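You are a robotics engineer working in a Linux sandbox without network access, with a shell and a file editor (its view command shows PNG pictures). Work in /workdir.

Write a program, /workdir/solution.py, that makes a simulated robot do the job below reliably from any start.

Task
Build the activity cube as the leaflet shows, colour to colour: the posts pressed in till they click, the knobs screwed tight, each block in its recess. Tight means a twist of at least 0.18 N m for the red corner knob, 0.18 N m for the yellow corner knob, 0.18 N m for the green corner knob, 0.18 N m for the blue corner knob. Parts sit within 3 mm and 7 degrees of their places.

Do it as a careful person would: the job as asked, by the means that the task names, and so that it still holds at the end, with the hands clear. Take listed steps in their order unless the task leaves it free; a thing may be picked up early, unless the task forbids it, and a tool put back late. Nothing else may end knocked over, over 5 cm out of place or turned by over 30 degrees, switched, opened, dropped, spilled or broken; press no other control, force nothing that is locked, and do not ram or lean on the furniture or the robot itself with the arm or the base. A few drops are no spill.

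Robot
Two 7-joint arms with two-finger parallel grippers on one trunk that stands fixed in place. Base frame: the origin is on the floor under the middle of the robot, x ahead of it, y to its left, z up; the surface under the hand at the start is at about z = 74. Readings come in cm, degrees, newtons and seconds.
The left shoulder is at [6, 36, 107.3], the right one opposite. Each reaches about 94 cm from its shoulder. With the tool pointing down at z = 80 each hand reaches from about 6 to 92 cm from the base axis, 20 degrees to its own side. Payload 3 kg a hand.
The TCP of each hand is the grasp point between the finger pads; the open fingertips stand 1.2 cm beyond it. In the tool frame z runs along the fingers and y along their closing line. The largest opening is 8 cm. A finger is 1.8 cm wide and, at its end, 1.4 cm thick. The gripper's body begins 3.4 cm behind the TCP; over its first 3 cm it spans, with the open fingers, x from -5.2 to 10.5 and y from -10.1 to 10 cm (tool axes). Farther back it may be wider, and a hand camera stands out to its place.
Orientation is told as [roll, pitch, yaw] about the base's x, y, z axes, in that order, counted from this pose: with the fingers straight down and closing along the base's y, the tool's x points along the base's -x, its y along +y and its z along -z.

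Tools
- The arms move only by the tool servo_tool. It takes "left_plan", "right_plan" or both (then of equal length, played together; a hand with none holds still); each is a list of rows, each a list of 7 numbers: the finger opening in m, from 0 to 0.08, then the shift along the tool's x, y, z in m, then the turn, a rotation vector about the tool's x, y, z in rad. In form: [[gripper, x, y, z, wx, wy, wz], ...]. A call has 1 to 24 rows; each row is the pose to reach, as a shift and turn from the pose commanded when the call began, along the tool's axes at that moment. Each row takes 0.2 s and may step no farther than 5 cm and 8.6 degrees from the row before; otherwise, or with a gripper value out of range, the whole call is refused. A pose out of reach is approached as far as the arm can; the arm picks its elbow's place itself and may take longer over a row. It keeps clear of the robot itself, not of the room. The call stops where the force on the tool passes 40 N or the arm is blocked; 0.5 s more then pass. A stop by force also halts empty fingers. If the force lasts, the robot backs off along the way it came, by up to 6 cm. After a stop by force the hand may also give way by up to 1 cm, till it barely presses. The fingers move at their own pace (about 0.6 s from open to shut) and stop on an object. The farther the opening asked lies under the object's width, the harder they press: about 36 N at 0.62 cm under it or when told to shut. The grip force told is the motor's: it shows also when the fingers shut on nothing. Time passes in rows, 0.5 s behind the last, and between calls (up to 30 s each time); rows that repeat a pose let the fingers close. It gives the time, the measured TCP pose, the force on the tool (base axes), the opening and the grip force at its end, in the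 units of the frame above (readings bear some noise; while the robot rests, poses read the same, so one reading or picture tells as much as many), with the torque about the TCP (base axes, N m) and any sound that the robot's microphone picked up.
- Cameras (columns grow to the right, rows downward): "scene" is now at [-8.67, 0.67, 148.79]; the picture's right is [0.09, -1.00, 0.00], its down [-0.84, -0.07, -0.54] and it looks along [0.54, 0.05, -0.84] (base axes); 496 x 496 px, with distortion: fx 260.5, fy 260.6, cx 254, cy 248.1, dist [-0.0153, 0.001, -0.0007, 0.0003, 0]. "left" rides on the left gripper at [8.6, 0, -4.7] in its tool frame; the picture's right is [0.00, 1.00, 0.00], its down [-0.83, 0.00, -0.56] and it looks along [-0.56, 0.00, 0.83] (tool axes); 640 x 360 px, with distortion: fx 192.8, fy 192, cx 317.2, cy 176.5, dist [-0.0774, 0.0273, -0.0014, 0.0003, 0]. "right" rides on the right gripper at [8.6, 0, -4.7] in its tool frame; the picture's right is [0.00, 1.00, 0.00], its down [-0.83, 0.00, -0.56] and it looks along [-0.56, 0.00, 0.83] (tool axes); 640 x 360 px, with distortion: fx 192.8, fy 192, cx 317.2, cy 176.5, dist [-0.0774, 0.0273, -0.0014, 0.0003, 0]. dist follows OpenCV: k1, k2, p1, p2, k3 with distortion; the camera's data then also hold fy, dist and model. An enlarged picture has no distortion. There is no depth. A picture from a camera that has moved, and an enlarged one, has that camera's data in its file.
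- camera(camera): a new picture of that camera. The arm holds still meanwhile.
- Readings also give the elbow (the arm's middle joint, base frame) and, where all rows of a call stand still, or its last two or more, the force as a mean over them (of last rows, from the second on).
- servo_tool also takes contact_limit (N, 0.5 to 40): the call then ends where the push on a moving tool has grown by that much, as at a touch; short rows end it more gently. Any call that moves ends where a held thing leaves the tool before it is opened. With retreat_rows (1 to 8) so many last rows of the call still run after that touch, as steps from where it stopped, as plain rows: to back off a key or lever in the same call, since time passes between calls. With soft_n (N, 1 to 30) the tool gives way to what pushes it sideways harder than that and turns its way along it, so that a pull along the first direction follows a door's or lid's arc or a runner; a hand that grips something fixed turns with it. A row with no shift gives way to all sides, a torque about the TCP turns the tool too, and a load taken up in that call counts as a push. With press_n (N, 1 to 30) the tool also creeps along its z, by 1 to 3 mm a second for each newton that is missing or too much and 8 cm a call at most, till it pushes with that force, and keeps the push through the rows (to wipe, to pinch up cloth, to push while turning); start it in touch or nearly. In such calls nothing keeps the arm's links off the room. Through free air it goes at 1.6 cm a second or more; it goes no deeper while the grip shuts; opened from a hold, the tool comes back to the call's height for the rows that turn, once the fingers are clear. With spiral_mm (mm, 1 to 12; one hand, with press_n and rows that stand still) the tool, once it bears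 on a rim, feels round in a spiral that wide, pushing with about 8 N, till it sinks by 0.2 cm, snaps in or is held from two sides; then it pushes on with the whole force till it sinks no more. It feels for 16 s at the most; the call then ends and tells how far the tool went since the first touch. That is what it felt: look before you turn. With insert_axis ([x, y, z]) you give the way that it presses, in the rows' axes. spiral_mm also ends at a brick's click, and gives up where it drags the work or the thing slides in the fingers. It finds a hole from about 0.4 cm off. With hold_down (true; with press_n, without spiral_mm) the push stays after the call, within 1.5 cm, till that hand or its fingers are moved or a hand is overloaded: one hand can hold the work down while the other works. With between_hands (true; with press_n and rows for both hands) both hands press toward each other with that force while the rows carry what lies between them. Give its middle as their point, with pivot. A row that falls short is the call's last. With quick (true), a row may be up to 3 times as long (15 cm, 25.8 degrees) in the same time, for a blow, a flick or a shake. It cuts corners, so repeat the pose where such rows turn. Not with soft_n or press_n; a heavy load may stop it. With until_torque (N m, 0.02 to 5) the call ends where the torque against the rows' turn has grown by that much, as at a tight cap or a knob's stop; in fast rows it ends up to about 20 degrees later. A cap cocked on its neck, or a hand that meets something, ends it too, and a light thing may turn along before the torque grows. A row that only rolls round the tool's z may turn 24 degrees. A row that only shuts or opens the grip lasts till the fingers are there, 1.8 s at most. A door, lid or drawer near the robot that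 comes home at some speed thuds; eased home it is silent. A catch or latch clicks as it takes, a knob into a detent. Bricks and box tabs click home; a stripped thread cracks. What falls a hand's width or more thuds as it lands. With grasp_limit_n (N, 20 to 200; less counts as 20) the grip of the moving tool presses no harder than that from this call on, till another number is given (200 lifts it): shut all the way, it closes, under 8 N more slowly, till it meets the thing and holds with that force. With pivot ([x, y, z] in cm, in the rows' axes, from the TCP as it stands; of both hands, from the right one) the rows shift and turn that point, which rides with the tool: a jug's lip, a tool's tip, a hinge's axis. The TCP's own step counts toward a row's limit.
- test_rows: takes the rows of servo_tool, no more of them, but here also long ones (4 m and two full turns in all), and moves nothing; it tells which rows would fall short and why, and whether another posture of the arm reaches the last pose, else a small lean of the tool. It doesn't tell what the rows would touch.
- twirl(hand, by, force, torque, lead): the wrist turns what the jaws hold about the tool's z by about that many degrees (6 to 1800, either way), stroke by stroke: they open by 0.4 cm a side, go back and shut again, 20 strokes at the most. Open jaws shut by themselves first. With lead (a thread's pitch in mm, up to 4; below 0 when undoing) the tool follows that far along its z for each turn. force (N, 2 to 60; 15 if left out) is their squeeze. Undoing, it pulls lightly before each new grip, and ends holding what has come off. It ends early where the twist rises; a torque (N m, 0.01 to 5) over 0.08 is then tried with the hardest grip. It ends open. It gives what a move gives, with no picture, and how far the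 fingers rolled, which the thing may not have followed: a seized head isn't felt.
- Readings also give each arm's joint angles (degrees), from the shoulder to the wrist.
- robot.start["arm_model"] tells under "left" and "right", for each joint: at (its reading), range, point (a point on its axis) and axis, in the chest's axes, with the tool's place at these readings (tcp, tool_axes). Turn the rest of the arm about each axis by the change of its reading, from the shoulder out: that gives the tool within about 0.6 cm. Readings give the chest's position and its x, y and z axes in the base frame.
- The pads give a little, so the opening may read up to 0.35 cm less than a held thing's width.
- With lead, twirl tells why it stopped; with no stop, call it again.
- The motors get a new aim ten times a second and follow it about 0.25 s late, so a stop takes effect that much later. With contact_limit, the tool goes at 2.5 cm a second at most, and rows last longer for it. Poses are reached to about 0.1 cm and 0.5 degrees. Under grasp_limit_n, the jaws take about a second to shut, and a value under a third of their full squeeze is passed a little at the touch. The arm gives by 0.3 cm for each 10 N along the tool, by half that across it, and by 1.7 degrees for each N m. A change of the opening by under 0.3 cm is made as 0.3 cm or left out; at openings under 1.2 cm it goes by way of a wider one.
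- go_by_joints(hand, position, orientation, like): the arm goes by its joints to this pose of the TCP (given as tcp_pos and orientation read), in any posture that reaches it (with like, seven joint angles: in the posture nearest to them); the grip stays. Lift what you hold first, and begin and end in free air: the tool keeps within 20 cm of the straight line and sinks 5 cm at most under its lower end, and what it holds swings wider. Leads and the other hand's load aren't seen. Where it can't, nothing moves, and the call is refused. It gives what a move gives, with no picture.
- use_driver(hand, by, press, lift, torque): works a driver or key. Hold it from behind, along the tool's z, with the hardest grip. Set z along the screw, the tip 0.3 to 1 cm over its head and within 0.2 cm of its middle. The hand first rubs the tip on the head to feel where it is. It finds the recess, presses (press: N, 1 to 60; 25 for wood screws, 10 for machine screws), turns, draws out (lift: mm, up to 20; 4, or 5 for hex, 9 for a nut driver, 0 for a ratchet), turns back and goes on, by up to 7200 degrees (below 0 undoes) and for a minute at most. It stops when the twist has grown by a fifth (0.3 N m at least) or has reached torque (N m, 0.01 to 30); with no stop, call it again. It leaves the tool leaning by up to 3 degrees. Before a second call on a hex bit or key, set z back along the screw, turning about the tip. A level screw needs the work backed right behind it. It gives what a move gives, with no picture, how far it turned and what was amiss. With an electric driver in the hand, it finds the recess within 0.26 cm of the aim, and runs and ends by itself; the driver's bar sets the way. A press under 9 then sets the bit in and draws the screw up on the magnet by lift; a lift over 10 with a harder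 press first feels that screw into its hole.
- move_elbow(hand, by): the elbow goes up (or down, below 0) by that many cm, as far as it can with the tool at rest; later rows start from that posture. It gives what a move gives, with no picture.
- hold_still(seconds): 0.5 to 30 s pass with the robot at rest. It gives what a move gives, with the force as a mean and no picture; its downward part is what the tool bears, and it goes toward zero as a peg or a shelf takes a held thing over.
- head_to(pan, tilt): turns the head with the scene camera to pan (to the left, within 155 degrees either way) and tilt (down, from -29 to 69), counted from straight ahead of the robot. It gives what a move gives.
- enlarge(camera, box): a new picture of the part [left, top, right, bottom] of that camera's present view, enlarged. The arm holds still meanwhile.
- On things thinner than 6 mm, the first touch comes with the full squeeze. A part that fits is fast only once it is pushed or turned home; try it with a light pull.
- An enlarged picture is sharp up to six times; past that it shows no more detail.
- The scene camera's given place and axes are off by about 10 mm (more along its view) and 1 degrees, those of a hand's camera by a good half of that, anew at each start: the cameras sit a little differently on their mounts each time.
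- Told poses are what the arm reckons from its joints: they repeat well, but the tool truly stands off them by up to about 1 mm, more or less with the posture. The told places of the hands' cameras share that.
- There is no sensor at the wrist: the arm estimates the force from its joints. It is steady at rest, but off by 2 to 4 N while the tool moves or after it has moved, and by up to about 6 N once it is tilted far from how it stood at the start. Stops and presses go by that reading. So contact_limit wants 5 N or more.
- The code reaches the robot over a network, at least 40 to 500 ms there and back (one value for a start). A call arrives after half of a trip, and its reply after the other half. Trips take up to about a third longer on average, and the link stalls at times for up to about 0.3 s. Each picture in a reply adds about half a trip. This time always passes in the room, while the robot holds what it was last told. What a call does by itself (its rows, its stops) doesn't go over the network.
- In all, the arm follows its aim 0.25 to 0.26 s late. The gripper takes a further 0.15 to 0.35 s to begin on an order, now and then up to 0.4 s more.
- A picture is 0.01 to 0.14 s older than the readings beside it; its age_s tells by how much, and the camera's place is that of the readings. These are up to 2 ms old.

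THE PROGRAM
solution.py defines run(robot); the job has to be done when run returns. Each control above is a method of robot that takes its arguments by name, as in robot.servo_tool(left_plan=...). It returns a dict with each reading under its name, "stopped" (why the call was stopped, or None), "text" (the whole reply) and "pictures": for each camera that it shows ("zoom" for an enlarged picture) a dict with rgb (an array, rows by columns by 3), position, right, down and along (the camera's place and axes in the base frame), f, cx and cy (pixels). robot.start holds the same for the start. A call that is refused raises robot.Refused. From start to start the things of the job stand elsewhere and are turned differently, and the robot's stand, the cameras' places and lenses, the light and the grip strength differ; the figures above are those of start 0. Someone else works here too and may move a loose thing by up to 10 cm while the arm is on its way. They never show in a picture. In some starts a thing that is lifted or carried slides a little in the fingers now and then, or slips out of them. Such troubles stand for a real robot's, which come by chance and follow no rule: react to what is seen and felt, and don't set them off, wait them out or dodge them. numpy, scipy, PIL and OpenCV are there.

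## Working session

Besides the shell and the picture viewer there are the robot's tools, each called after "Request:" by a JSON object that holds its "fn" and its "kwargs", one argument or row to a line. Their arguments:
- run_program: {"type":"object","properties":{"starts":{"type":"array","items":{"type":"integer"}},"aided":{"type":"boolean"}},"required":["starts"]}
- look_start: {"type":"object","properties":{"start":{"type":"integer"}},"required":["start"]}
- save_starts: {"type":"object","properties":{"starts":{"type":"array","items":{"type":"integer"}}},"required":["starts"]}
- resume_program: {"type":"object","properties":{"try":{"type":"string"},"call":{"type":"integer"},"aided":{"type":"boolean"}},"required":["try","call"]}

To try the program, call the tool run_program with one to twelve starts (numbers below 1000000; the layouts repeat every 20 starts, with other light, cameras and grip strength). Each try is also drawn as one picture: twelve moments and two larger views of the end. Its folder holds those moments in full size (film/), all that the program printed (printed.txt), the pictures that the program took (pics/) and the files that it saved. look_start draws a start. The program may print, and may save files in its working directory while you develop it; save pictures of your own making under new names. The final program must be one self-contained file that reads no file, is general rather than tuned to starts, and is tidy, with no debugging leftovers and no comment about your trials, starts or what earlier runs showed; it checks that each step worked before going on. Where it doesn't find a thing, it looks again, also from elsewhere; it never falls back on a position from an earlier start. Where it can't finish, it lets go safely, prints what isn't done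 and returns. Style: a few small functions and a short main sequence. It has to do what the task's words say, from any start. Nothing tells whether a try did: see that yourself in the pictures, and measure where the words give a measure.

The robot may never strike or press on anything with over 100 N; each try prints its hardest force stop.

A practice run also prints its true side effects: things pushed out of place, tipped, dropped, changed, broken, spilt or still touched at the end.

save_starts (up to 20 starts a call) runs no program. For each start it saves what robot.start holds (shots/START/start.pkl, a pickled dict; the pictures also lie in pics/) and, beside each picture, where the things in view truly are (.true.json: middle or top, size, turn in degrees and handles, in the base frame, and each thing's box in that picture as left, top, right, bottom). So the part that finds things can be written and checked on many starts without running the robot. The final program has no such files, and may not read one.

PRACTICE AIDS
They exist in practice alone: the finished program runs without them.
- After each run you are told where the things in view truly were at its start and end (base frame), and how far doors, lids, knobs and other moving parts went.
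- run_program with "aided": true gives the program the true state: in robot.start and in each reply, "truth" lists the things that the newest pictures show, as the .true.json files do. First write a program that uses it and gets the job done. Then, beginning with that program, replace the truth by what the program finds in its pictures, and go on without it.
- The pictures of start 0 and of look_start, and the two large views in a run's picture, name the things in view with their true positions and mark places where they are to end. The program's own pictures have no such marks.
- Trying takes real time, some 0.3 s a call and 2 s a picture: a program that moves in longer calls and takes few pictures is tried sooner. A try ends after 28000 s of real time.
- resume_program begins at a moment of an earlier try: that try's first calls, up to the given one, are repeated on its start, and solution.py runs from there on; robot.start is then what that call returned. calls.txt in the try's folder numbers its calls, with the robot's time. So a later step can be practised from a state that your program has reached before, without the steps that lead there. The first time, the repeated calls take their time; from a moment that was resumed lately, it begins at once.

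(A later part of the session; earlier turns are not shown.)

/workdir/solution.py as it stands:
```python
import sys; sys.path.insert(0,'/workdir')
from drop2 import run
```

```bash
cd /workdir && cp my/cube_v6.py solution.py && wc -l solution.py cube.py rec.py drop2.py dev.py && cat cube.py
```

```text
   980 solution.py
  1026 cube.py
    75 rec.py
    39 drop2.py
    87 dev.py
  2207 total
"""Builds the activity cube: posts, panels, lid, knobs and blocks, in the leaflet's order.

Every part is a few coloured convex bodies. It is found roughly by the head camera, then exactly by laying its
outline on the pictures of the hand that takes it. Lengths are in cm, angles in degrees, poses are 4 x 4.
"""
from contextlib import suppress

import cv2
import numpy as np
from numpy.linalg import inv, norm
from scipy.ndimage import gaussian_filter1d
from scipy.optimize import least_squares
from scipy.spatial import ConvexHull
from scipy.spatial.transform import Rotation


class Setback(Exception):
    """A step did not work; it may be tried again."""


def require(condition, trouble):
    if not condition:
        raise Setback(trouble)


# ---------------------------------------------------------------- poses

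def frame(x=0.0, y=0.0, z=0.0, yaw=0.0, pitch=0.0, roll=0.0):
    pose = np.eye(4)
    pose[:3, :3] = Rotation.from_euler("xyz", [roll, pitch, yaw], degrees=True).as_matrix()
    pose[:3, 3] = x, y, z
    return pose


def tool(*place, **named):
    """A tool pose; without turns the fingers point down and close along y."""
    return frame(*place, **named) @ np.diag([-1.0, 1.0, -1.0, 1.0])


def nudge(step):
    """The pose of a shift and a rotation vector."""
    pose = frame(*step[:3])
    pose[:3, :3] = Rotation.from_rotvec(step[3:6], degrees=True).as_matrix()
    return pose


def step_of(pose):
    return np.r_[pose[:3, 3], Rotation.from_matrix(pose[:3, :3]).as_rotvec(degrees=True)]


def carry(pose, points):
    return np.asarray(points, float) @ pose[:3, :3].T + pose[:3, 3]


def yaw_of(pose):
    return np.degrees(np.arctan2(-pose[0, 1], pose[1, 1]))


def wrap(angle, period=360.0):
    return (angle + period / 2) % period - period / 2


# ---------------------------------------------------------------- shapes: lists of (colour, convex body)

TABLE, TRAY = 74.0, 74.4
CORNERS = {"blue": (1, 1), "green": (1, -1), "yellow": (-1, -1), "red": (-1, 1)}
WOOD = np.array([1.165, 1, 0.815])      # its red, green and blue in a light in which the trays are grey
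# For each colour: its hue, how far the hue may stray, and the saturations at which it begins and is full.
COLOURS = {"red": (0, 15, .1, 1), "orange": (25, 11, .35, .9), "wood": (31, 12, 0, .75), "yellow": (47, 10, .15, 1),
           "green": (122, 24, 0, .9), "teal": (186, 17, .1, 1), "blue": (222, 15, .15, 1), "purple": (261, 18, .1, .9),
           "pink": (328, 22, 0, .8)}


def ring(sides, radius, z, turn=0.0, at=(0.0, 0.0)):
    angle = np.radians(turn + np.arange(sides) * 360 / sides)
    return np.c_[at[0] + radius * np.cos(angle), at[1] + radius * np.sin(angle), np.full(sides, z)]


def prism(sides, levels, turn=0.0):
    return np.vstack([ring(sides, radius, z, turn) for z, radius in levels])


def box(xs, ys, zs):
    return np.array([[x, y, z] for x in xs for y in ys for z in zs], float)


def plate(height, spacing, radius):
    """The base or the lid: a wooden slab with a coloured disc near each corner."""
    slab = np.vstack([ring(16, 1.2, z, at=7.6 * np.array(s)) for s in CORNERS.values() for z in (0, height)])
    return [(c, ring(32, radius, height, at=spacing * np.array(s))) for c, s in CORNERS.items()] + [("wood", slab)]


def moved(shape, pose):
    return [(colour, carry(pose, body)) for colour, body in shape]


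def bodies(shape, pose):
    return [carry(pose, body) for _, body in shape]


def flat(body):
    return np.linalg.matrix_rank(body - body[0], 1e-6) < 3


def blocked(eye, points, body):
    """Which points lie in or behind the convex body, seen from the eye."""
    if flat(body):
        return np.zeros(len(points), bool)
    planes = ConvexHull(body).equations
    start = planes[:, :3] @ eye + planes[:, 3] + 0.03
    rate = (points - eye) @ planes[:, :3].T
    cut = -start / np.where(np.abs(rate) < 1e-9, 1e-9, rate)
    return np.where(rate < 0, cut, 0).max(1) < np.where(rate >= 0, cut, 1).min(1).clip(None, 1)


# ---------------------------------------------------------------- seeing

def camera_pose(picture):
    pose = frame(*picture["position"])
    axes = np.array([picture["right"], picture["down"], picture["along"]]).T
    pose[:3, :3] = Rotation.from_matrix(axes).as_matrix()
    return pose


class View:
    """An enlarged picture, with its camera's pose corrected by `fix` and its colours by `gain`."""

    def __init__(self, picture, fix, gain=1):
        self.rgb = np.float32(picture["rgb"] * gain)
        self.glare = np.clip((np.float32(picture["rgb"].max(2)) - 235) / 20, 0, 1)
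        self.told = camera_pose(picture)
        self.pose = self.told @ fix
        self.f, self.centre = picture["f"], np.array([picture["cx"], picture["cy"]]) - 0.5
        self.hsv = cv2.cvtColor(cv2.GaussianBlur(self.rgb, (0, 0), 0.8) / 255, cv2.COLOR_RGB2HSV)
        self.tints = {}

    def project(self, points, pose=None):
        local = carry(inv(self.pose if pose is None else pose), points)
        depth = np.maximum(local[..., 2], 0.5)
        return self.centre + self.f * local[..., :2] / depth[..., None], depth

    def ground(self, pixels, z):
        rays = np.c_[(pixels - self.centre) / self.f, np.ones(len(pixels))] @ self.pose[:3, :3].T
        return self.pose[:3, 3] + rays * ((z - self.pose[2, 3]) / np.minimum(rays[:, 2:], -1e-3))

    def tint(self, colour):
        """How much each pixel is of this colour, 0 to 1."""
        if colour not in self.tints:
            (hue, saturation, value), (middle, spread, pale, full) = self.hsv.transpose(2, 0, 1), COLOURS[colour]
            if colour == "wood":
                saturation = np.minimum(saturation, 2.1 - 3 * saturation)
            near = np.exp(-0.5 * (wrap(hue - middle) / (spread + 8 * self.glare)) ** 4)
            self.tints[colour] = np.float32(near * ((saturation - pale) / (full - pale)).clip(0) * (8 * value).clip(0, 1))
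        return self.tints[colour]

    def shows(self, pixels, margin=2):
        return np.all((pixels > margin) & (pixels < np.array(self.rgb.shape[1::-1]) - 1 - margin), axis=-1)


def sample(image, pixels):
    pixels = pixels.astype(np.float32)
    return cv2.remap(image, pixels[..., 0], pixels[..., 1], cv2.INTER_LINEAR, borderMode=cv2.BORDER_REPLICATE)


def hull_of(view, points):
    pixels = view.project(points)[0]
    return pixels, cv2.convexHull(pixels.astype(np.float32), returnPoints=False)[:, 0]


def covered(polygon, pixels):
    edges = np.roll(polygon, -1, 0) - polygon
    to = pixels[:, None] - polygon
    return np.all(edges[:, 0] * to[..., 1] - edges[:, 1] * to[..., 0] > 0, axis=1)


def facing(view, shape, pose):
    """The shape without the flat faces that are seen edge-on or hidden by its own colourless bodies."""
    eye = carry(inv(pose), view.pose[:3, 3])

    def shown(face):
        middle = face.mean(0)
        steep = abs(np.linalg.svd(face - middle)[2][2] @ (eye - middle)) > 0.12 * norm(eye - middle)
        return steep and not any(blocked(eye, middle[None], body)[0] for colour, body in shape if colour is None)

    return [(colour, body) for colour, body in shape if not flat(body) or shown(body)]


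def outline(view, shape, pose, hidden):
    """For each body: its colour, points on its visible outline, their outward directions, pixels and weights."""
    shape = facing(view, shape, pose)
    placed = bodies(shape, pose)
    hulls = [hull_of(view, body) for body in placed]
    for k, (colour, body) in enumerate(shape):
        if colour is None:
            continue
        pixels, order = hulls[k]
        points, normals, weights = [], [], []
        for a, b in zip(order, np.roll(order, -1)):
            edge = pixels[b] - pixels[a]
            length = norm(edge) + 1e-9
            count = int(np.clip(length / 4, 1, 60))
            points.append(body[a] + (np.arange(count)[:, None] + 0.5) / count * (body[b] - body[a]))
            normals.append(np.tile([edge[1] / length, -edge[0] / length], (count, 1)))
            weights += [min(1, 4 / count)] * count
        points, normals, weights = np.vstack(points), np.vstack(normals), np.array(weights)
        at, depth = view.project(carry(pose, points))
        keep = view.shows(at, 5) & (depth > 2)
        for other, (corners, around) in enumerate(hulls):
            if other != k and shape[other][0] == colour:
                keep &= ~covered(corners[around], at + 3 * normals) & ~covered(corners[around], at + 0.4 * normals)
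        for other in [b for b, (tone, _) in zip(placed, shape) if tone != colour] + list(hidden):
            if keep.any():
                keep[keep] = ~blocked(view.pose[:3, 3], carry(pose, points[keep]), other)
        if keep.any():
            yield colour, points[keep], normals[keep], at[keep], weights[keep]


def trace(view, shape, pose, reach, hidden=()):
    """Where the picture shows the outline, within `reach` cm: rows of model point, normal, pixel, found, weight."""
    marks = [np.zeros((0, 9))]
    for colour, points, normals, at, weights in outline(view, shape, pose, hidden):
        span = int(np.clip(reach * view.f / view.project(carry(pose, points))[1].mean(), 3, 80))
        steps = np.arange(-span - 4, span + 5)
        tint = sample(view.tint(colour), at[:, None] + steps[:, None] * normals[:, None])
        drop = -gaussian_filter1d(tint, 1.0, axis=1, order=1)[:, 4:-4]
        best = (drop * np.exp(-0.5 * (steps[4:-4] / span) ** 2)).argmax(1)
        rows = np.arange(len(best))
        inner, outer = tint[rows, best + 1], tint[rows, best + 7]
        found = (inner - outer > 0.12) & (outer < 0.65 * inner)
        at = at + (best - span)[:, None] * normals
        for _ in range(3):
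            strip = sample(view.rgb, at[:, None] + np.arange(-3, 4.1, 0.5)[:, None] * normals[:, None])
            inside, outside = strip[:, :2].mean(1), strip[:, -3:].mean(1) + 1
            own = inside - outside * ((inside * outside).sum(1) / (outside ** 2).sum(1))[:, None]
            share = np.einsum("nkc,nc->nk", strip[:, 1:12], own) / ((own ** 2).sum(1)[:, None] + 1)
            at = at + (0.5 * np.clip(share, 0, 1).sum(1) - 2.75)[:, None] * normals
        marks.append(np.c_[points, normals, at, found, weights])
    return np.vstack(marks)


def misfit(view, marks, pose, camera=None):
    """How far each mark lies off the model's outline, in cm."""
    pixels, depth = view.project(carry(pose, marks[:, :3]), camera)
    return ((pixels - marks[:, 5:7]) * marks[:, 3:5]).sum(1) * depth / view.f


def adjust(errors, weights, slack, scale):
    """Robust least squares; `slack` is how far each unknown may be expected to go, 0 for not at all."""
    slack = np.asarray(slack, float)
    free = slack > 0

    def spread(x):
        full = np.zeros(len(slack))
        full[free] = x * slack[free]
        return full

    def cost(x):
        e = errors(spread(x)) / scale
        return np.r_[np.sign(e) * np.sqrt(np.log1p(e * e) * weights * min(1, 60 / weights.sum())), x]

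    return spread(least_squares(cost, np.zeros(free.sum()), max_nfev=30).x)


STANDING = (1, 1, 0, 0, 0, 20)


def fit(view, shape, guess, slack=STANDING, hidden=(), reach=0.6):
    """The pose that lays the shape's outline on the view, or on a list of them, and the share of it that agrees."""
    pose, views = guess, view if isinstance(view, list) else [view]

    def errors(step):
        return np.concatenate([misfit(v, marks, guess @ nudge(step)) for v, marks in zip(views, good)]) + step[6]

    for span in (reach, reach / 2, 0.15, 0.1):
        traced = [trace(v, shape, pose, span, hidden) for v in views]
        good = [marks[marks[:, 7] > 0] for marks in traced]
        weights = np.vstack(good)[:, 8]
        if len(weights) < 12:
            return guess, 0.0
        step = adjust(errors, weights, (*slack, 0.02), span / 4)
        pose = guess @ nudge(step)
    close = 0.03 + views[0].project(pose[:3, 3])[1] / views[0].f
    return pose, float(weights[np.abs(errors(step)) < close].sum() / np.vstack(traced)[:, 8].sum())


def search(view, shape, guess, radius, turn):
    """Rough poses within `radius` and `turn` of the guess, with their scores, by correlation in a top view."""
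    points = np.vstack(bodies([b for b in shape if b[0]], guess))
    colours = {colour for colour, _ in shape} - {None, "wood"}
    extent = norm(points[:, :2] - guess[:2, 3], axis=1).max()
    cell, z = (0.2 if extent * radius < 50 else 0.4), points[:, 2].mean()
    count = int(turn / min(15, 50 / extent))
    poses = [frame(*guess[:3, 3], yaw) @ frame(*-guess[:3, 3]) @ guess for yaw in np.linspace(-turn, turn, 2 * count + 1)]
    shadows = [[(colour, view.ground(view.project(carry(pose, body))[0], z)[:, :2] - guess[:2, 3])
                for colour, body in facing(view, shape, pose) if colour in colours] for pose in poses]
    half = int(min(25, max([1] + [np.abs(corners).max() for shadow in shadows for _, corners in shadow])) / cell) + 6
    span = int(radius / cell)
    line = np.arange(-half - span, half + span + 1) * cell
    grid = np.stack([*np.meshgrid(line + guess[0, 3], line + guess[1, 3]), np.full((len(line),) * 2, z)], -1)
    pixels = view.project(grid)[0]
    tops = {c: np.float32(np.minimum(sample(view.tint(c), pixels), 0.6) * view.shows(pixels)) for c in colours}
    scores, areas = np.zeros((len(poses), 2 * span + 1, 2 * span + 1), np.float32), np.ones(len(poses))
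    for k, shadow in enumerate(shadows):
        for colour in dict(shadow):
            mask = np.zeros((2 * half + 1,) * 2, np.uint8)
            for tone, corners in shadow:
                if tone == colour:
                    cv2.fillConvexPoly(mask, cv2.convexHull(np.int32((corners / cell + half) * 8)), 1, shift=3)
            rim = cv2.dilate(mask, np.ones((3, 3)), iterations=round(0.8 / cell)) - mask
            template = np.float32(mask / max(1, mask.sum()) - rim / max(1, rim.sum()))
            scores[k] += cv2.matchTemplate(tops[colour], template, cv2.TM_CCORR) / len(tops)
            areas[k] += mask.sum()
    scores *= (areas / areas.max())[:, None, None] ** 0.75
    best = scores.max(0)
    for _ in range(3):
        row, column = np.unravel_index(best.argmax(), best.shape)
        yield frame((column - span) * cell, (row - span) * cell) @ poses[scores[:, row, column].argmax()], best[row, column]
        cv2.circle(best, (int(column), int(row)), int(2 / cell), -1.0, -1)


def seek(view, shape, guess, radius, turn, slack=STANDING, hidden=()):
    """Search, then fit: the pose and the share of its outline that agrees."""
    best = guess, 0.0
    for rough, _ in search(view, shape, guess, radius, turn):
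        for yaw, reach in ((0, 0.6), (0, 1.4), (-0.6 * turn, 0.6), (0.6 * turn, 0.6)):
            if best[1] < 0.8:
                best = max(best, fit(view, shape, rough @ frame(yaw=yaw), slack, hidden, reach), key=lambda f: f[1])
    return best


def likeliest(cameras, shape, period, z, possible):
< truncated lines 339-710 >
        self.shape = [(colour, prism(8, [(0, 1.14), (.22, 1.357), (1.55, 1.357), (1.84, 1.18), (2, .7)], 22.5))]

    def fasten(self, arm, there):
        """Starts it under a light push, and turns it down its six turns till a second try finds it tight too.

        One that binds much sooner sits askew and is begun again."""
        arm.play([step_of(frame(yaw=max(0, turn))) for turn in range(-30, 140, 10)], press_n=7)
        rolled, stops, lead = 130, 0, 1.25
        for _ in range(10):
            torque, force = (0.3, 15) if rolled < 2600 else (0.25, 40) if rolled < 4200 else (0.2, 40)
            tight, turned = arm.twirl(1800, lead, torque=torque, force=force)
            rolled, lead = rolled + turned, 0.2
            if tight and rolled < 1500:
                rolled, lead = max(0, rolled - arm.twirl(-rolled, -1.25)[1]), 1.25
                continue
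            arm.go(tool(*arm.pose[:2, 3], there[2, 3] + 1.5, yaw_of(arm.pose) + 45))
            stops += tight
            if tight and (stops > 1 or arm.twirl(60, lead, torque=0.2, force=40)[0]):
                return
        require(stops, "it did not get tight")


class Block(Part):
    entry, play = 0.8, 0.3

    def __init__(self, colour, sides, radius, x, y):
        self.name, self.seat, self.period = colour + " block", frame(x, y, 11.12), 360 / sides
        turn, inner = 45 * (sides == 4), radius * np.cos(np.pi / sides)
        bevel = radius * (1 - 0.1 / inner)
        self.shape = [(colour, prism(sides, [(0, bevel), (.1, radius), (2.9, radius), (3, bevel)], turn))]
        if sides == 3:
            self.width, self.grasp = radius + inner, tool((radius - inner) / 2, 0, 2.6, 90)
        else:
            self.width, self.grasp = 2 * inner, tool(z=2.6)
        self.pick_yaw, self.place_yaw = 90, 90 * bool(y)


BASE = plate(2.0, 3.94, 1.11)
PARTS = ([Post(colour) for colour in CORNERS]
         + [Panel("pink", 0, 1), Panel("teal", 1, 0), Panel("purple", 0, -1), Panel("orange", -1, 0), Lid()]
         + [Knob(colour) for colour in CORNERS]
         + [Block("yellow", 6, 1.668, 0, 5), Block("green", 3, 2.086, 4.65, 0),
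            Block("blue", 4, 1.904, 0, -5), Block("red", 32, 1.47, -5, 0)])

# ---------------------------------------------------------------- the work

class Bench:
    """The robot, and what it knows of the cube: its pose and what it looks like so far."""

    def __init__(self, robot):
        self.left, self.right = self.arms = Arm(robot, "left"), Arm(robot, "right")
        self.head = Head(robot)
        self.model, self.cube, self.home = BASE, None, None

    def surveys(self, shape, period, z, possible):
        """Likely poses of the shape, each from new pictures: of the head camera, and of the hands' from the sides."""
        for cameras in ([self.head] * 2, [self.head] * 2, self.arms, [self.head] * 2, self.arms):
            for arm in self.arms:
                arm.park()
            pose = likeliest(cameras, shape, period, z, possible)
            if pose is not None:
                yield pose

    def find_cube(self):
        pose = next(self.surveys(self.model, 360, TABLE, lambda *_: True), None)
        require(pose is not None, "the cube is not to be seen")
        self.cube = pose

    def on_table(self, spot):
        """Whether what seems to be there is neither on the floor nor a picture on the leaflet behind the cube."""
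        x, y = spot[:2] - self.home
        return x > -25 and (x < 13 or abs(y) > 25)

    def in_the_open(self, view, pose):
        """Whether it is on the table, and no part of the cube."""
        top = np.vstack([body for _, body in self.model])[:, 2].max()
        cube = carry(self.cube, box((-8.8, 8.8), (-8.8, 8.8), (0, top)))
        return self.on_table(pose[:3, 3]) and not blocked(view.pose[:3, 3], carry(pose, [[0, 0, 1]]), cube)[0]

    def track(self, arm, hidden=()):
        """Measures the cube with this hand's camera; tells whether it was there."""
        view, hidden = arm.look(self.model, self.cube), arm.fingers() + list(hidden)
        guess = frame(*self.cube[:2, 3], TABLE, yaw_of(self.cube))
        pose, share = fit(view, self.model, guess, (1, 1, 0.05, 0, 0, 5), hidden)
        if share < 0.6:
            pose, share = max((pose, share), seek(view, self.model, guess, 3, 10, hidden=hidden), key=lambda f: f[1])
        if share > 0.45:
            self.cube = pose
        return share > 0.45

    def sight_cube(self, arm):
        """Measures the cube from above with an empty hand, and looks for it first if it has been moved."""
        for _ in range(2):
            (self.left if arm is self.right else self.right).park()
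            arm.opening = 8.0
            arm.travel(self.cube @ tool(z=CLEAR + 2.5 - TABLE), CLEAR + 2)
            if self.track(arm):
                return
            self.find_cube()
        raise Setback("the cube cannot be made out")

    def calibrate(self, arm):
        self.find_cube()
        self.head.balance(self.head.look(BASE, self.cube, 2), self.cube)
        seen, self.cube = self.cube, arm.calibrate(BASE, self.cube)
        self.head.agree(seen, self.cube)
        self.home = self.cube[:2, 3]

    def overreach(self):
        """How far the cube has to come nearer for both hands to reach all its corners."""
        posts = carry(self.cube, box((-6.8, 6.8), (-6.8, 6.8), (0,)))
        return (posts[:, 0] - 6 - np.sqrt(REACH ** 2 - (posts[:, 1] + 36) ** 2)).max()

    def draw_near(self, arm):
        """Slides the bare base toward the robot, with two fingers behind its far edge."""
        for _ in range(4):
            self.sight_cube(arm)
            if self.overreach() < 0.5:
                return
            behind = frame(*self.cube[:3, 3], wrap(yaw_of(self.cube), 90)) @ tool(10.5, 0, 1.8)
            arm.travel(frame(z=3) @ behind, CLEAR - 5)
            require(not arm.lower(3, 0.5, 10), "something is in the way behind the base")
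            pull = self.overreach() + 0.3
            arm.go(frame(-pull - 0.8) @ arm.pose, 0.4, contact_limit=20)
            arm.go(frame(1) @ arm.pose)
            self.cube = frame(-pull) @ self.cube
        raise Setback("the base stays out of reach")

    def turned(self, part, pose, yaw, avoid_cube=False):
        """The turns of the part that look alike; first those that give the hand this yaw and room beside the cube."""
        def cost(option):
            hand = option @ part.grasp
            gaps = np.abs(carry(inv(self.cube) @ hand, HAND)[:, :2]).max(1) - 8.8
            return abs(wrap(yaw_of(hand) - yaw)) + 100 * avoid_cube * max(0, 1 - gaps.min())

        return sorted((pose @ frame(yaw=a) for a in np.arange(0, 360, max(part.period, 22.5))), key=cost)


def locate(bench, part):
    """The arm that is to take the part, its camera's view of it from above, and the part's pose in that view."""
    empty = []

    def possible(view, pose):
        return bench.in_the_open(view, pose) and all(norm(pose[:2, 3] - place) > 1.5 for place in empty)

    for guess in bench.surveys(part.waiting, part.period, TRAY, possible):
        arm = bench.left if guess[1, 3] > bench.cube[1, 3] else bench.right
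        arm.opening, pose = part.width + 1.6, guess
        for enough in (0.65, 0.5):
            pose = bench.turned(part, pose, -arm.sign * part.pick_yaw, part.loose)[0]
            arm.travel(pose @ part.grasp @ frame(*np.multiply(part.stand_off, (1, -1, -1))), CLEAR + 2)
            view = arm.look(part.waiting, pose, 4)
            pose, share = seek(view, part.waiting, pose, 4, min(part.period / 2, 60), hidden=arm.fingers())
            if share > enough:
                return arm, view, pose
            if share < 0.25:
                break
        empty.append(guess[:2, 3])
    raise Setback("it is not to be seen")


def reach_for(arm, part, sighting, pose):
    """Takes a last look from close by and lowers the open fingers round the part; its pose, or None if they bump."""
    hand = pose @ part.grasp
    arm.travel(frame(z=part.last_look) @ hand, arm.pose[2, 3])
    view = arm.look(part.waiting, pose)
    pose, share = fit(view, part.waiting, pose, hidden=arm.fingers())
    if share < 0.55:
        pose, share = max((pose, share), seek(view, part.waiting, pose, 2, 15, hidden=arm.fingers()), key=lambda f: f[1])
    require(share > 0.33, "it is no longer where it was")
    lift = lift_between([sighting, (view, pose)])
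    if part.loose and 0.25 < abs(lift) < 2.5:
        sight = pose[:3, 3] + (0, 0, 1.2) - view.pose[:3, 3]
        pose, _ = fit(view, part.waiting, frame(*sight * lift / sight[2]) @ pose, hidden=arm.fingers())
    hand = pose @ part.grasp
    arm.settle(frame(z=2.5) @ hand, (0, 0, 0))
    arm.go(hand, 0.4, rest=1, contact_limit=10)
    return pose if abs(arm.pose[2, 3] - hand[2, 3]) < 0.3 else None


def pick(bench, arm, part, sighting):
    """Takes the part that was sighted; returns its pose as it stood and its pose in the hand."""
    arm.opening, height = part.width + 1.6, arm.pose[2, 3]
    for option in bench.turned(part, sighting[1], -arm.sign * part.pick_yaw, part.loose)[:5]:
        pose = reach_for(arm, part, sighting, option)
        if pose is not None:
            off = step_of(inv(arm.pose) @ pose @ part.grasp)
            arm.take(part.width)
            return pose, nudge(off * (1, 0, 1, 0, 1, 0)) @ inv(part.grasp)
        arm.rise(height)
    raise Setback("the fingers find no room beside it")


def in_hand(arm, part, held, doubt):
    """The part's pose in the hand as the hand's camera shows it now; it may have slid down between the fingers."""
    view = arm.look(part.shape, arm.pose @ held, 1.5)
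    hand = view.told @ inv(arm.mount)
    pose, share = hand, 0.0
    tight = np.array([part.drift, .1, .4, .3, part.pivot, part.swivel])
    for slack in [tight, np.maximum(tight, (.2, 0, 0, 0, 2, 0))][doubt:]:
        for slide in (0, 0.5, 1, 1.5) if share < 0.55 else ():
            found = fit(view, moved(part.shape, held), hand @ frame(z=slide), slack, arm.fingers(), 0.5)
            if found[1] > share + 0.04:
                pose, share = found
    require(share > 0.3, "it cannot be made out in the hand")
    return inv(hand) @ pose @ held


def hover(bench, arm, part, held, seat):
    """Brings the held part over its seat, a panel beside it, and measures the cube from there."""
    aside = frame(*seat[:2, 3] * 0.6 * isinstance(part, Panel), part.entry + 2.5)
    for _ in range(3):
        arm.travel(bench.cube @ aside @ seat @ inv(held), CLEAR + part.grasp[2, 3])
        if isinstance(part, Lid) or bench.track(arm, bodies(part.shape, arm.pose @ held)):
            return
        bench.find_cube()
    raise Setback("the cube cannot be made out")


def place(bench, arm, part, held):
    """Sets the held part into its seat; returns the seat in the cube's frame."""
    seat = inv(bench.cube) @ bench.turned(part, bench.cube @ part.seat, -arm.sign * part.place_yaw)[0]
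    trim = np.eye(4)
    for attempt in range(part.tries):
        hover(bench, arm, part, held, seat)
        before, held = held, in_hand(arm, part, held, attempt == 1)
        trim[0, 3] += part.trim(step_of(held @ inv(before)), attempt > 0)
        if isinstance(part, Panel):
            arm.go(bench.cube @ seat @ frame(z=part.entry + 2.5) @ inv(trim @ held), rest=0)
        if arm.insert(trim @ held, bench.cube @ seat, part.entry, part.play, part.spirals):
            return seat
    raise Setback("it does not go into its place")


def put_back(arm, part, held, source):
    """Returns the held part to where it was taken, or else sets it down where the hand is."""
    try:
        arm.travel(frame(z=4) @ source @ inv(held), CLEAR + part.grasp[2, 3])
        with suppress(Setback):
            held = in_hand(arm, part, held, False)
        arm.insert(held, source, 2.7, 0.5, (0,) if part.loose else (3, 4))
    except Setback:
        if arm.holding:
            arm.lower(arm.pose[2, 3] - TABLE, 0.3, 8)
    arm.grip(part.width + 1.4)


def astray(bench, arm, part, seat):
    """Looks at the part that was let go. Gives nothing if it sits in its seat, and else the view and its pose."""
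    before, bench.model = bench.model, part.added_to(bench.model, seat)
    for height in (6, 10):
        spot = (bench.cube if isinstance(part, Panel) else bench.cube @ seat)[:2, 3]
        level = (bench.cube @ seat @ part.grasp)[2, 3] + height + 2 * isinstance(part, Panel)
        arm.travel(tool(*spot, level, yaw_of(arm.pose)), level)
        bench.track(arm)
        there = bench.cube @ seat
        view = arm.look(part.shape, there, 1.5)
        hidden = arm.fingers() + ([] if isinstance(part, Lid) else bodies(before, bench.cube))
        pose, share = max((fit(view, part.shape, there @ frame(z=z), (.2, .2, .5, 2, 2, 10), hidden)
                           for z in (0, 0.8)), key=lambda found: found[1])
        off = step_of(inv(there) @ pose)
        if share > 0.45 and np.all(np.abs([*off[:5], wrap(off[5], part.period)]) < (.4, .4, .3, 4, 4, 7)):
            return None
    bench.model = before
    require(share > 0.4, "it is not in its place")
    return view, frame(*pose[:3, 3], yaw_of(pose))


def install(bench, part):
    """Finds the part, takes it to its seat and makes sure that it is in."""
    if isinstance(part, Lid):
        bench.sight_cube(bench.left)
    arm, *sighting = locate(bench, part)
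    for _ in range(3):
        source, held = pick(bench, arm, part, sighting)
        try:
            seat = place(bench, arm, part, held)
            part.fasten(arm, bench.cube @ seat)
        except Setback:
            if arm.holding:
                put_back(arm, part, held, source)
            raise
        arm.grip(part.width + 1.4)
        if isinstance(part, (Post, Knob)):
            bench.model = part.added_to(bench.model, seat)
            return
        sighting = astray(bench, arm, part, seat)
        if not sighting:
            return
    raise Setback("it does not stay in its place")


def persist(bench, step, subject):
    """Does the step, and does it anew after a setback."""
    for attempts_left in (4, 3, 2, 1, 0):
        try:
            return step(subject)
        except Setback as trouble:
            print("Setback:", trouble)
            for arm in bench.arms:
                if not arm.parked:
                    arm.grip(min(8.0, arm.width + 1.4))
            if not attempts_left:
                raise


def build(bench, todo):
    try:
        persist(bench, bench.calibrate, bench.right)
        persist(bench, bench.calibrate, bench.left)
        persist(bench, bench.draw_near, bench.left)
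        while todo:
            persist(bench, lambda part: install(bench, part), todo[0])
            todo.pop(0)
    except Setback as trouble:
        print(f"Stopped, as {trouble}. Not done:", ", ".join(part.name for part in todo))
    for arm in bench.arms:
        with suppress(Setback):
            arm.park()


def run(robot):
    build(Bench(robot), list(PARTS))
```

```bash
cd /workdir && sed -n 338,712p cube.py
```

```text
                      if score > 0.04 and possible(view, pose)]
    best = 0.0, None
    for score, rough, camera in sorted(found, key=lambda f: -f[0])[:6]:
        if score > best[0]:
            view = camera.look(shape, rough, 4)
            rough, score = next(search(view, shape, rough, 2, min(15, period / 2)))
            pose, share = fit(view, shape, rough)
            if score > 0.06 and possible(view, pose) and score * share > best[0]:
                best = score * share, pose
    return best[1]


def patches(view, colour, known):
    """The outlines of the patches of this colour that are no body of the known shape, the largest first."""
    mask = np.uint8(view.tint(colour) > 0.3)
    for tone, body in known:
        if tone == colour:
            pixels, order = hull_of(view, (body[:, None] + box(*[(-0.3, 0.3)] * 3)).reshape(-1, 3))
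            cv2.fillConvexPoly(mask, np.int32(pixels[order]), 0)
    mask = cv2.morphologyEx(mask, cv2.MORPH_OPEN, np.ones((3, 3)))
    outlines = cv2.findContours(mask, cv2.RETR_EXTERNAL, cv2.CHAIN_APPROX_NONE)[0]
    return [points[:, 0] for points in sorted(outlines, key=cv2.contourArea, reverse=True)]


def tumbled(sightings, points, spot):
    """Rough poses, turned any way, in which these points fill the patch of each view; the best first."""
    around, middle = ring(16, 1, 0)[:, :2].T, frame(*points.mean(0))
    extents = [(view, (patch @ around).max(0)) for view, patch in sightings]
    points = carry(inv(middle), points)

    def errors(step):
        placed = carry(nudge(step), points)
        over = np.concatenate([((v.project(placed)[0] @ around).max(0) - seen) * 20 / v.f for v, seen in extents])
        return np.where(over > 0, over / 2, over)

    tries = [least_squares(errors, [*spot, *turn], x_scale=[1] * 3 + [20] * 3, loss="soft_l1", f_scale=0.2, max_nfev=25)
             for turn in Rotation.random(24, 0).as_rotvec(degrees=True)]
    return [nudge(found.x) @ inv(middle) for found in sorted(tries, key=lambda found: found.cost)]


def lift_between(sightings):
    """How much higher than assumed a thing stands, from its poses in two views."""
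    (first, one), (second, other) = [(pose[:3, 3], pose[:3, 3] + (0, 0, 1.2) - view.pose[:3, 3])
                                     for view, pose in sightings]
    parallax = one[:2] / one[2] - other[:2] / other[2]
    return parallax @ (second - first)[:2] / (parallax @ parallax)


# ---------------------------------------------------------------- the robot

SHOULDER = np.array([6, 36, 107.3])     # the left one
WRIST_BACK, WRIST_IN = 20.7, 8.8        # from the TCP to the wrist joint: along the fingers, and toward the shoulder
FOLDED = 21.9                           # the wrist comes no nearer to the shoulder
REACH = 77.5                            # from a shoulder, with the fingers down and some room to spare
CLEAR = 90.0                            # over the top of everything but the leaflet
HAND = np.vstack([box((-3.2, 3.2), np.linspace(-10, 10, 5), (-3.4,)), box((-5.2, 7, 10.5), (-4, 4), (-3.4,))])


class Eye:
    """What carries a camera. `told` is where the robot says that the camera is."""

    def __init__(self, robot, camera, lens):
        self.robot, self.camera, self.lens = robot, camera, lens
        self.fix, self.gain = np.eye(4), np.array([1, 1, 1.12])

    def look(self, shape, pose, margin=1.0):
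        """An enlarged picture of the shape, with a margin round it."""
        local, lens = carry(inv(self.told @ self.fix), np.vstack(bodies(shape, pose))), self.lens
        rays = np.vstack([(local[:, :2] + d) / np.maximum(local[:, 2:], 2) for d in (-margin, margin)]).clip(-1.8, 1.8)
        square = (rays ** 2).sum(1, keepdims=True).clip(0, 2)
        bent = rays * (1 + lens["dist"][0] * square + lens["dist"][1] * square ** 2)
        size = np.array(lens["rgb"].shape[1::-1])
        pixels = (bent * lens["f"] + [lens["cx"], lens["cy"]]).clip(0, size)
        half = size * np.clip((np.ptp(pixels, axis=0) / size).max(), 1 / 6, 0.9) / 2
        middle = np.clip((pixels.min(0) + pixels.max(0)) / 2, half, size - half)
        window = np.r_[middle - half, middle + half].round().astype(int).tolist()
        return View(self.robot.enlarge(camera=self.camera, box=window)["pictures"]["zoom"], self.fix, self.gain)

    def balance(self, view, base):
        """Sets the colours right by the bare wood of the base."""
        spots = view.project(carry(base, box(range(-2, 3), (-6, -2, 0, 2, 6), (2,))))[0]
        wood = np.median(sample(view.rgb, spots[None])[0], axis=0) / self.gain + 1
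        self.gain = np.clip(WOOD * wood[1] / wood, (0.88, 1, 1.03), (1.07, 1, 1.25))


class Head(Eye):
    """The scene camera, which overlooks the table."""

    def __init__(self, robot):
        robot.head_to(pan=0, tilt=50)
        super().__init__(robot, "scene", robot.camera(camera="scene")["pictures"]["scene"])
        self.told = camera_pose(self.lens)

    def agree(self, seen, true):
        """Corrects the camera's pose by one thing whose pose is known better."""
        self.fix = inv(self.told) @ true @ inv(seen) @ self.told @ self.fix


class Arm(Eye):
    """One arm with its gripper and camera."""

    def __init__(self, robot, side):
        super().__init__(robot, side, robot.start["pictures"][side])
        self.side, self.sign, self.reply = side, 1 if side == "left" else -1, robot.start
        self.easy_yaw, self.mount = -50 * self.sign, inv(self.pose) @ camera_pose(self.lens)
        self.opening, self.holding, self.parked, self.clicked = 8.0, None, False, False

    @property
    def told(self):
        return self.pose @ self.mount

    @property
    def pose(self):
        return tool(*self.reply[self.side + "_tcp_pos"], *self.reply[self.side + "_orientation"][::-1])

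    @property
    def width(self):
        return self.reply[self.side + "_width"]

    def call(self, name, **arguments):
        try:
            self.reply, self.parked = getattr(self.robot, name)(**arguments), False
        except self.robot.Refused as refusal:
            raise Setback(f"the robot refused a move: {refusal}") from None
        self.clicked |= "snap" in self.reply["text"]
        stopped = self.reply["stopped"] or ""
        if self.holding and ("left the tool" in stopped or self.width < self.holding - 0.45):
            self.holding = None
            raise Setback("it slipped out of the fingers")
        return stopped

    def rows(self, steps):
        return np.array([[self.opening / 100, *(s[:3] / 100), *np.radians(s[3:])] for s in steps]).tolist()

    def play(self, steps, **options):
        return self.call("servo_tool", **{self.side + "_plan": self.rows(steps)}, **options)

    def leaned(self, pose):
        """The pose, leaned outward about the TCP where the arm could not fold tightly enough for it."""
        offset = pose[:3, 3] - SHOULDER * (1, self.sign, 1)
        hinge = np.array([-offset[1], offset[0], 0]) / norm(offset[:2])
        for lean in np.arange(0, 25, 0.5):
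            turn = Rotation.from_rotvec(lean * hinge, degrees=True)
            along = turn.apply(pose[:3, 2])
            if norm(offset - WRIST_BACK * along + WRIST_IN * np.cross(hinge, along)) > FOLDED:
                break
        return nudge([*pose[:3, 3], *lean * hinge]) @ frame(*-pose[:3, 3]) @ pose

    def go(self, target, stride=4.0, rest=2, **options):
        """Straight to the pose. Only a move with a contact limit may end early; then it tells so."""
        target = self.leaned(target)
        for _ in range(8):
            step = step_of(inv(self.pose) @ target)
            count = int(max(1, np.ceil(norm(step[:3]) / stride), np.ceil(norm(step[3:]) / 8)))
            stopped = self.play([step * min(1, (k + 1) / count) for k in range(count + rest)][:24], **options)
            require(not stopped or "contact_limit" in options, "the arm was stopped on its way: " + stopped)
            if stopped or count + rest <= 24:
                break
        require(stopped or norm(target[:3, 3] - self.pose[:3, 3]) < 3, "the place is out of reach")
        return bool(stopped)

    def reaches(self, poses):
        """Whether the arm could go through these poses from where it is."""
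        steps = [step_of(inv(self.pose) @ pose) for pose in poses]
        reply = self.robot.test_rows(**{self.side + "_plan": self.rows(steps)})
        return self.side + " hand would fall short" not in reply

    def settle(self, target, tip):
        """Goes to the pose and corrects till the point `tip` of the tool is there."""
        self.go(target)
        for _ in range(3):
            off = carry(target, tip) - carry(self.pose, tip)
            if norm(off[:2]) < 0.04:
                return
            self.go(frame(*0.8 * off) @ self.pose)
        require(norm(off) < 0.3, "the place is out of reach")

    def lower(self, by, stride, limit):
        """Down till it touches something; tells whether it did."""
        return self.go(frame(z=-by) @ self.pose, stride, rest=1, contact_limit=limit)

    def rise(self, height, slack=0.5):
        if self.pose[2, 3] < height - slack:
            self.go(frame(z=height - self.pose[2, 3]) @ self.pose, 1.5 if self.holding else 4, rest=0)

    def travel(self, target, height):
        """Up to the height, across, and down to the pose, turning the wrist the way it has room."""
        self.rise(height)
        if abs(wrap(yaw_of(self.pose) - self.easy_yaw) - wrap(yaw_of(target) - self.easy_yaw)) > 170:
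            self.go(tool(*self.pose[:3, 3], self.easy_yaw), rest=0)
        if target[2, 3] < height - 0.5:
            self.go(frame(z=height - target[2, 3]) @ target, rest=0)
        self.go(target)

    def park(self):
        """Out of the head camera's way, and back to the upright posture that the arm drifts from as it works."""
        if not self.parked:
            place = [42, 45 * self.sign, 105]
            self.travel(tool(*place), 100)
            with suppress(Setback):
                self.call("go_by_joints", hand=self.side, position=place, orientation=[0, 0, 0],
                          like=[14 * self.sign, -30, 0, 152, 0, 58, 14 * self.sign])
        self.parked = True

    def grip(self, opening, **options):
        self.opening, self.holding = opening, None
        return self.play([np.zeros(6)] * 4, **options)

    def take(self, width):
        self.grip(0)
        require(abs(self.width - width) < 0.3, "the fingers did not close on it")
        self.holding, self.clicked = width, False

    def insert(self, held, there, depth, play, spirals):
        """Lowers the held thing into its place; tells whether it went home.

        If it meets the rim, it is pushed once for each of `spirals`, feeling round by that many mm."""
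        def gap():
            return (self.pose @ held - there)[2, 3]

        self.settle(frame(z=depth + 0.4) @ there @ inv(held), held[:3, 3])
        touched = self.lower(gap() + 1.3, 0.12, 8)
        for spiral in spirals:
            if gap() > play:
                self.play([np.zeros(6)] * 5, press_n=8, insert_axis=(-self.pose[2, :3]).tolist(),
                          **({"spiral_mm": spiral} if spiral else {}))
                if play < gap() < depth - 0.8:
                    self.lower(gap() + 1.3, 0.12, 8)
        return touched and -0.9 < gap() < play and norm((self.pose @ held - there)[:2, 3]) < 0.55

    def twirl(self, by, lead, **options):
        """Turns what stands between the fingers; tells whether the twist stopped it, and how far it went."""
        width, self.holding = self.holding or self.opening - 1.5, None
        stopped = self.call("twirl", hand=self.side, by=by, lead=lead, **options)
        require(self.width > width - 0.5, "it fell off its thread")
        turned = abs(self.reply["fingers rolled"])
        self.grip(width + 1.5)
        return "twist" in stopped, turned

    def fingers(self):
        """Room round both fingers, where no outline can be trusted."""
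        inner = self.width / 2 - 0.1
        return [carry(self.pose, box((-1.05, 1.05), (s * inner, s * (inner + 1.8)), (-4, 1.35))) for s in (-1, 1)]

    def calibrate(self, shape, pose):
        """Finds how the camera really sits on the hand from views of a thing that lies still; returns its pose."""
        seen = []
        for x, y, height, yaw in ((-3, 0, 27, 0), (-1, 9, 17, 0), (-1, -8, 17, 0), (-1, 0, 17, 70), (-7, 0, 17, 0),
                                  (1, 2, 17, -90), (-8, 2, 25, -90), (0, 0, 22, -170), (0, 0, 22, -45)):
            self.go(tool(pose[0, 3] + x, pose[1, 3] + y * self.sign, TABLE + height, yaw * self.sign), rest=3)
            view = self.look(shape, pose, 1.5 if seen else 4)
            there, share = seek(view, shape, pose, 5, 10, (1, 1, 1, 2, 2, 5))
            require(share > 0.4, "the base is not where it was seen")
            pose = pose if seen else frame(*there[:2, 3], TABLE, yaw_of(there))
            marks = trace(view, shape, there, 0.12)
            seen.append((view, marks[marks[:, 7] > 0][::2]))

        def errors(step):
            return np.concatenate([misfit(v, m, pose @ nudge(step[6:]), v.told @ nudge(step[:6])) for v, m in seen])

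        weights = np.concatenate([marks[:, 8] for _, marks in seen])
        step = adjust(errors, weights, (3, 3, 3, 6, 6, 6, 3, 3, 0, 0, 0, 10), 0.05)
        require(np.percentile(np.abs(errors(step)), 85) < 0.1, "the views of the base disagree")
        self.fix = nudge(step[:6])
        self.balance(view, there)
        return pose @ nudge(step[6:])


# ---------------------------------------------------------------- the parts

class Part:
    """shape, grasp: in its own frame, foot at z = 0. seat: in the cube's frame. period: turn that changes nothing."""
    stand_off = (0, 0, 9)       # from the grasp to the first look at it
    last_look = 3.0             # height over the grasp of the last look
    pick_yaw = place_yaw = 0    # of the right hand, where nothing is in its way; the left one mirrors them
    drift, swivel = 0.04, 0.3   # how far it may sit shifted across the fingers, and turned about them
    pivot = 0                   # and how far it may have swung between them
    play = 0.4                  # it is in if it ends no higher over its seat than this
    spirals = (0, 3, 4)         # how it is helped over the rim of its seat
    tries = 3                   # how often it is offered to its seat before it is taken anew
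    loose = True                # it waits in no holder, so it may stand on the tray or beside it

    @property
    def waiting(self):
        """Its shape where it waits on the tray."""
        return getattr(self, "stand", self.shape)

    def trim(self, change, bumped):
        """How far to correct its place along the tool's x, after it was seen to have moved by `change` in the hand."""
        return 0

    def fasten(self, arm, there):
        pass

    def added_to(self, model, seat):
        """The cube's model with this part in it."""
        return model + moved(self.shape, seat)


class Post(Part):
    period, width, entry, play, loose = 90, 2.2, 1.2, 0.35, False
    last_look, drift = 5.0, 0
    grasp = tool(z=9.1)

    def __init__(self, colour):
        self.name, self.seat = colour + " post", frame(*6.8 * np.array(CORNERS[colour]), 0.8)
        rib = np.vstack([box((.36, 1.1), (.36, 1.1), (0, 9.13)), box((.52, 1.1), (.52, 1.1), (9.63,))])
        core, foot = box((-.6, .6), (-.6, .6), (0, 9.63)), box((-1.1, 1.1), (-1.1, 1.1), (0, 1.2))
        self.shape = [(colour, body) for body in [rib * (i, j, 1) for i, j in CORNERS.values()] + [core, foot]]
        self.shape.append((None, prism(8, [(9.63, .5), (12.1, .5)])))
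        self.stand = [(colour, np.maximum(body, (-9, -9, 2.1))) for colour, body in self.shape[:5]]
        self.stand += [self.shape[-1], (None, box((-2, 2), (-2, 2), (0, 2.3)))]

    def fasten(self, arm, there):
        for _ in range(2):
            for push in (12, 17, 22, 26, 30, 30):
                if not arm.clicked:
                    arm.play([np.zeros(6)] * 5, press_n=push)
            if not arm.clicked:
                arm.lower(1.5, 0.07, 40)
            if arm.clicked:
                return
            arm.grip(self.width + 0.8)
            arm.take(self.width)
        raise Setback("it did not click")


class Panel(Part):
    period, width, entry, play, loose = 180, 0.6, 8.5, 1.2, False
    drift, pivot, spirals, tries = 0.3, 4, (), 5
    stand_off, pick_yaw, place_yaw = (0, -7, 8), 90, 45
    grasp = tool(z=7.5, yaw=90)

    def __init__(self, colour, x, y):
        self.name, self.seat = colour + " panel", frame(6.8 * x, 6.8 * y, 2.0, 90 * y)
        board = box((-.28, .28), (-6.1, 6.1), (0, 8.4))
        faces = [(colour, box((x,), (-6.07, 6.07), (0.03, 8.37))) for x in (-.28, .28)]
        rims = [("wood", board[side]) for side in (board[:, 2] > 0, board[:, 1] > 0, board[:, 1] < 0)]
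        self.shape = faces + rims + [(None, board)]

    def trim(self, change, bumped):
        """Seen edge-on, a small shift is mostly the camera's error. An end that met a post has been swung up by it."""
        if bumped:
            return 0.1 * np.sign(change[4]) * (abs(change[4]) > 0.15)
        return -np.clip(0.65 * (change[0] + self.grasp[2, 3] * np.radians(change[4])), -0.11, 0.11)

    def added_to(self, model, seat):
        return model + moved(self.shape[-1:], seat)


class Lid(Part):
    name, period, width, entry, swivel = "lid", 360, 2.35, 2.4, 3
    grasp, seat = tool(z=3.1), frame(z=10.5)
    shape = plate(1.42, 6.8, 1.745) + [(None, prism(12, [(1.4, 1.2), (4, 1.2)]))]

    def added_to(self, model, seat):
        return moved(self.shape, seat)


class Knob(Part):
    period, width, entry, play, spirals = 45, 2.6, 1.0, 0.95, (0,)
    pick_yaw = place_yaw = 90
    grasp = tool(z=1.4)

    def __init__(self, colour):
        self.name, self.seat = colour + " knob", frame(*6.8 * np.array(CORNERS[colour]), 11.92)
        self.shape = [(colour, prism(8, [(0, 1.14), (.22, 1.357), (1.55, 1.357), (1.84, 1.18), (2, .7)], 22.5))]

    def fasten(self, arm, there):
        """Starts it under a light push, and turns it down its six turns till a second try finds it tight too.

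        One that binds much sooner sits askew and is begun again."""
        arm.play([step_of(frame(yaw=max(0, turn))) for turn in range(-30, 140, 10)], press_n=7)
        rolled, stops, lead = 130, 0, 1.25
        for _ in range(10):
```

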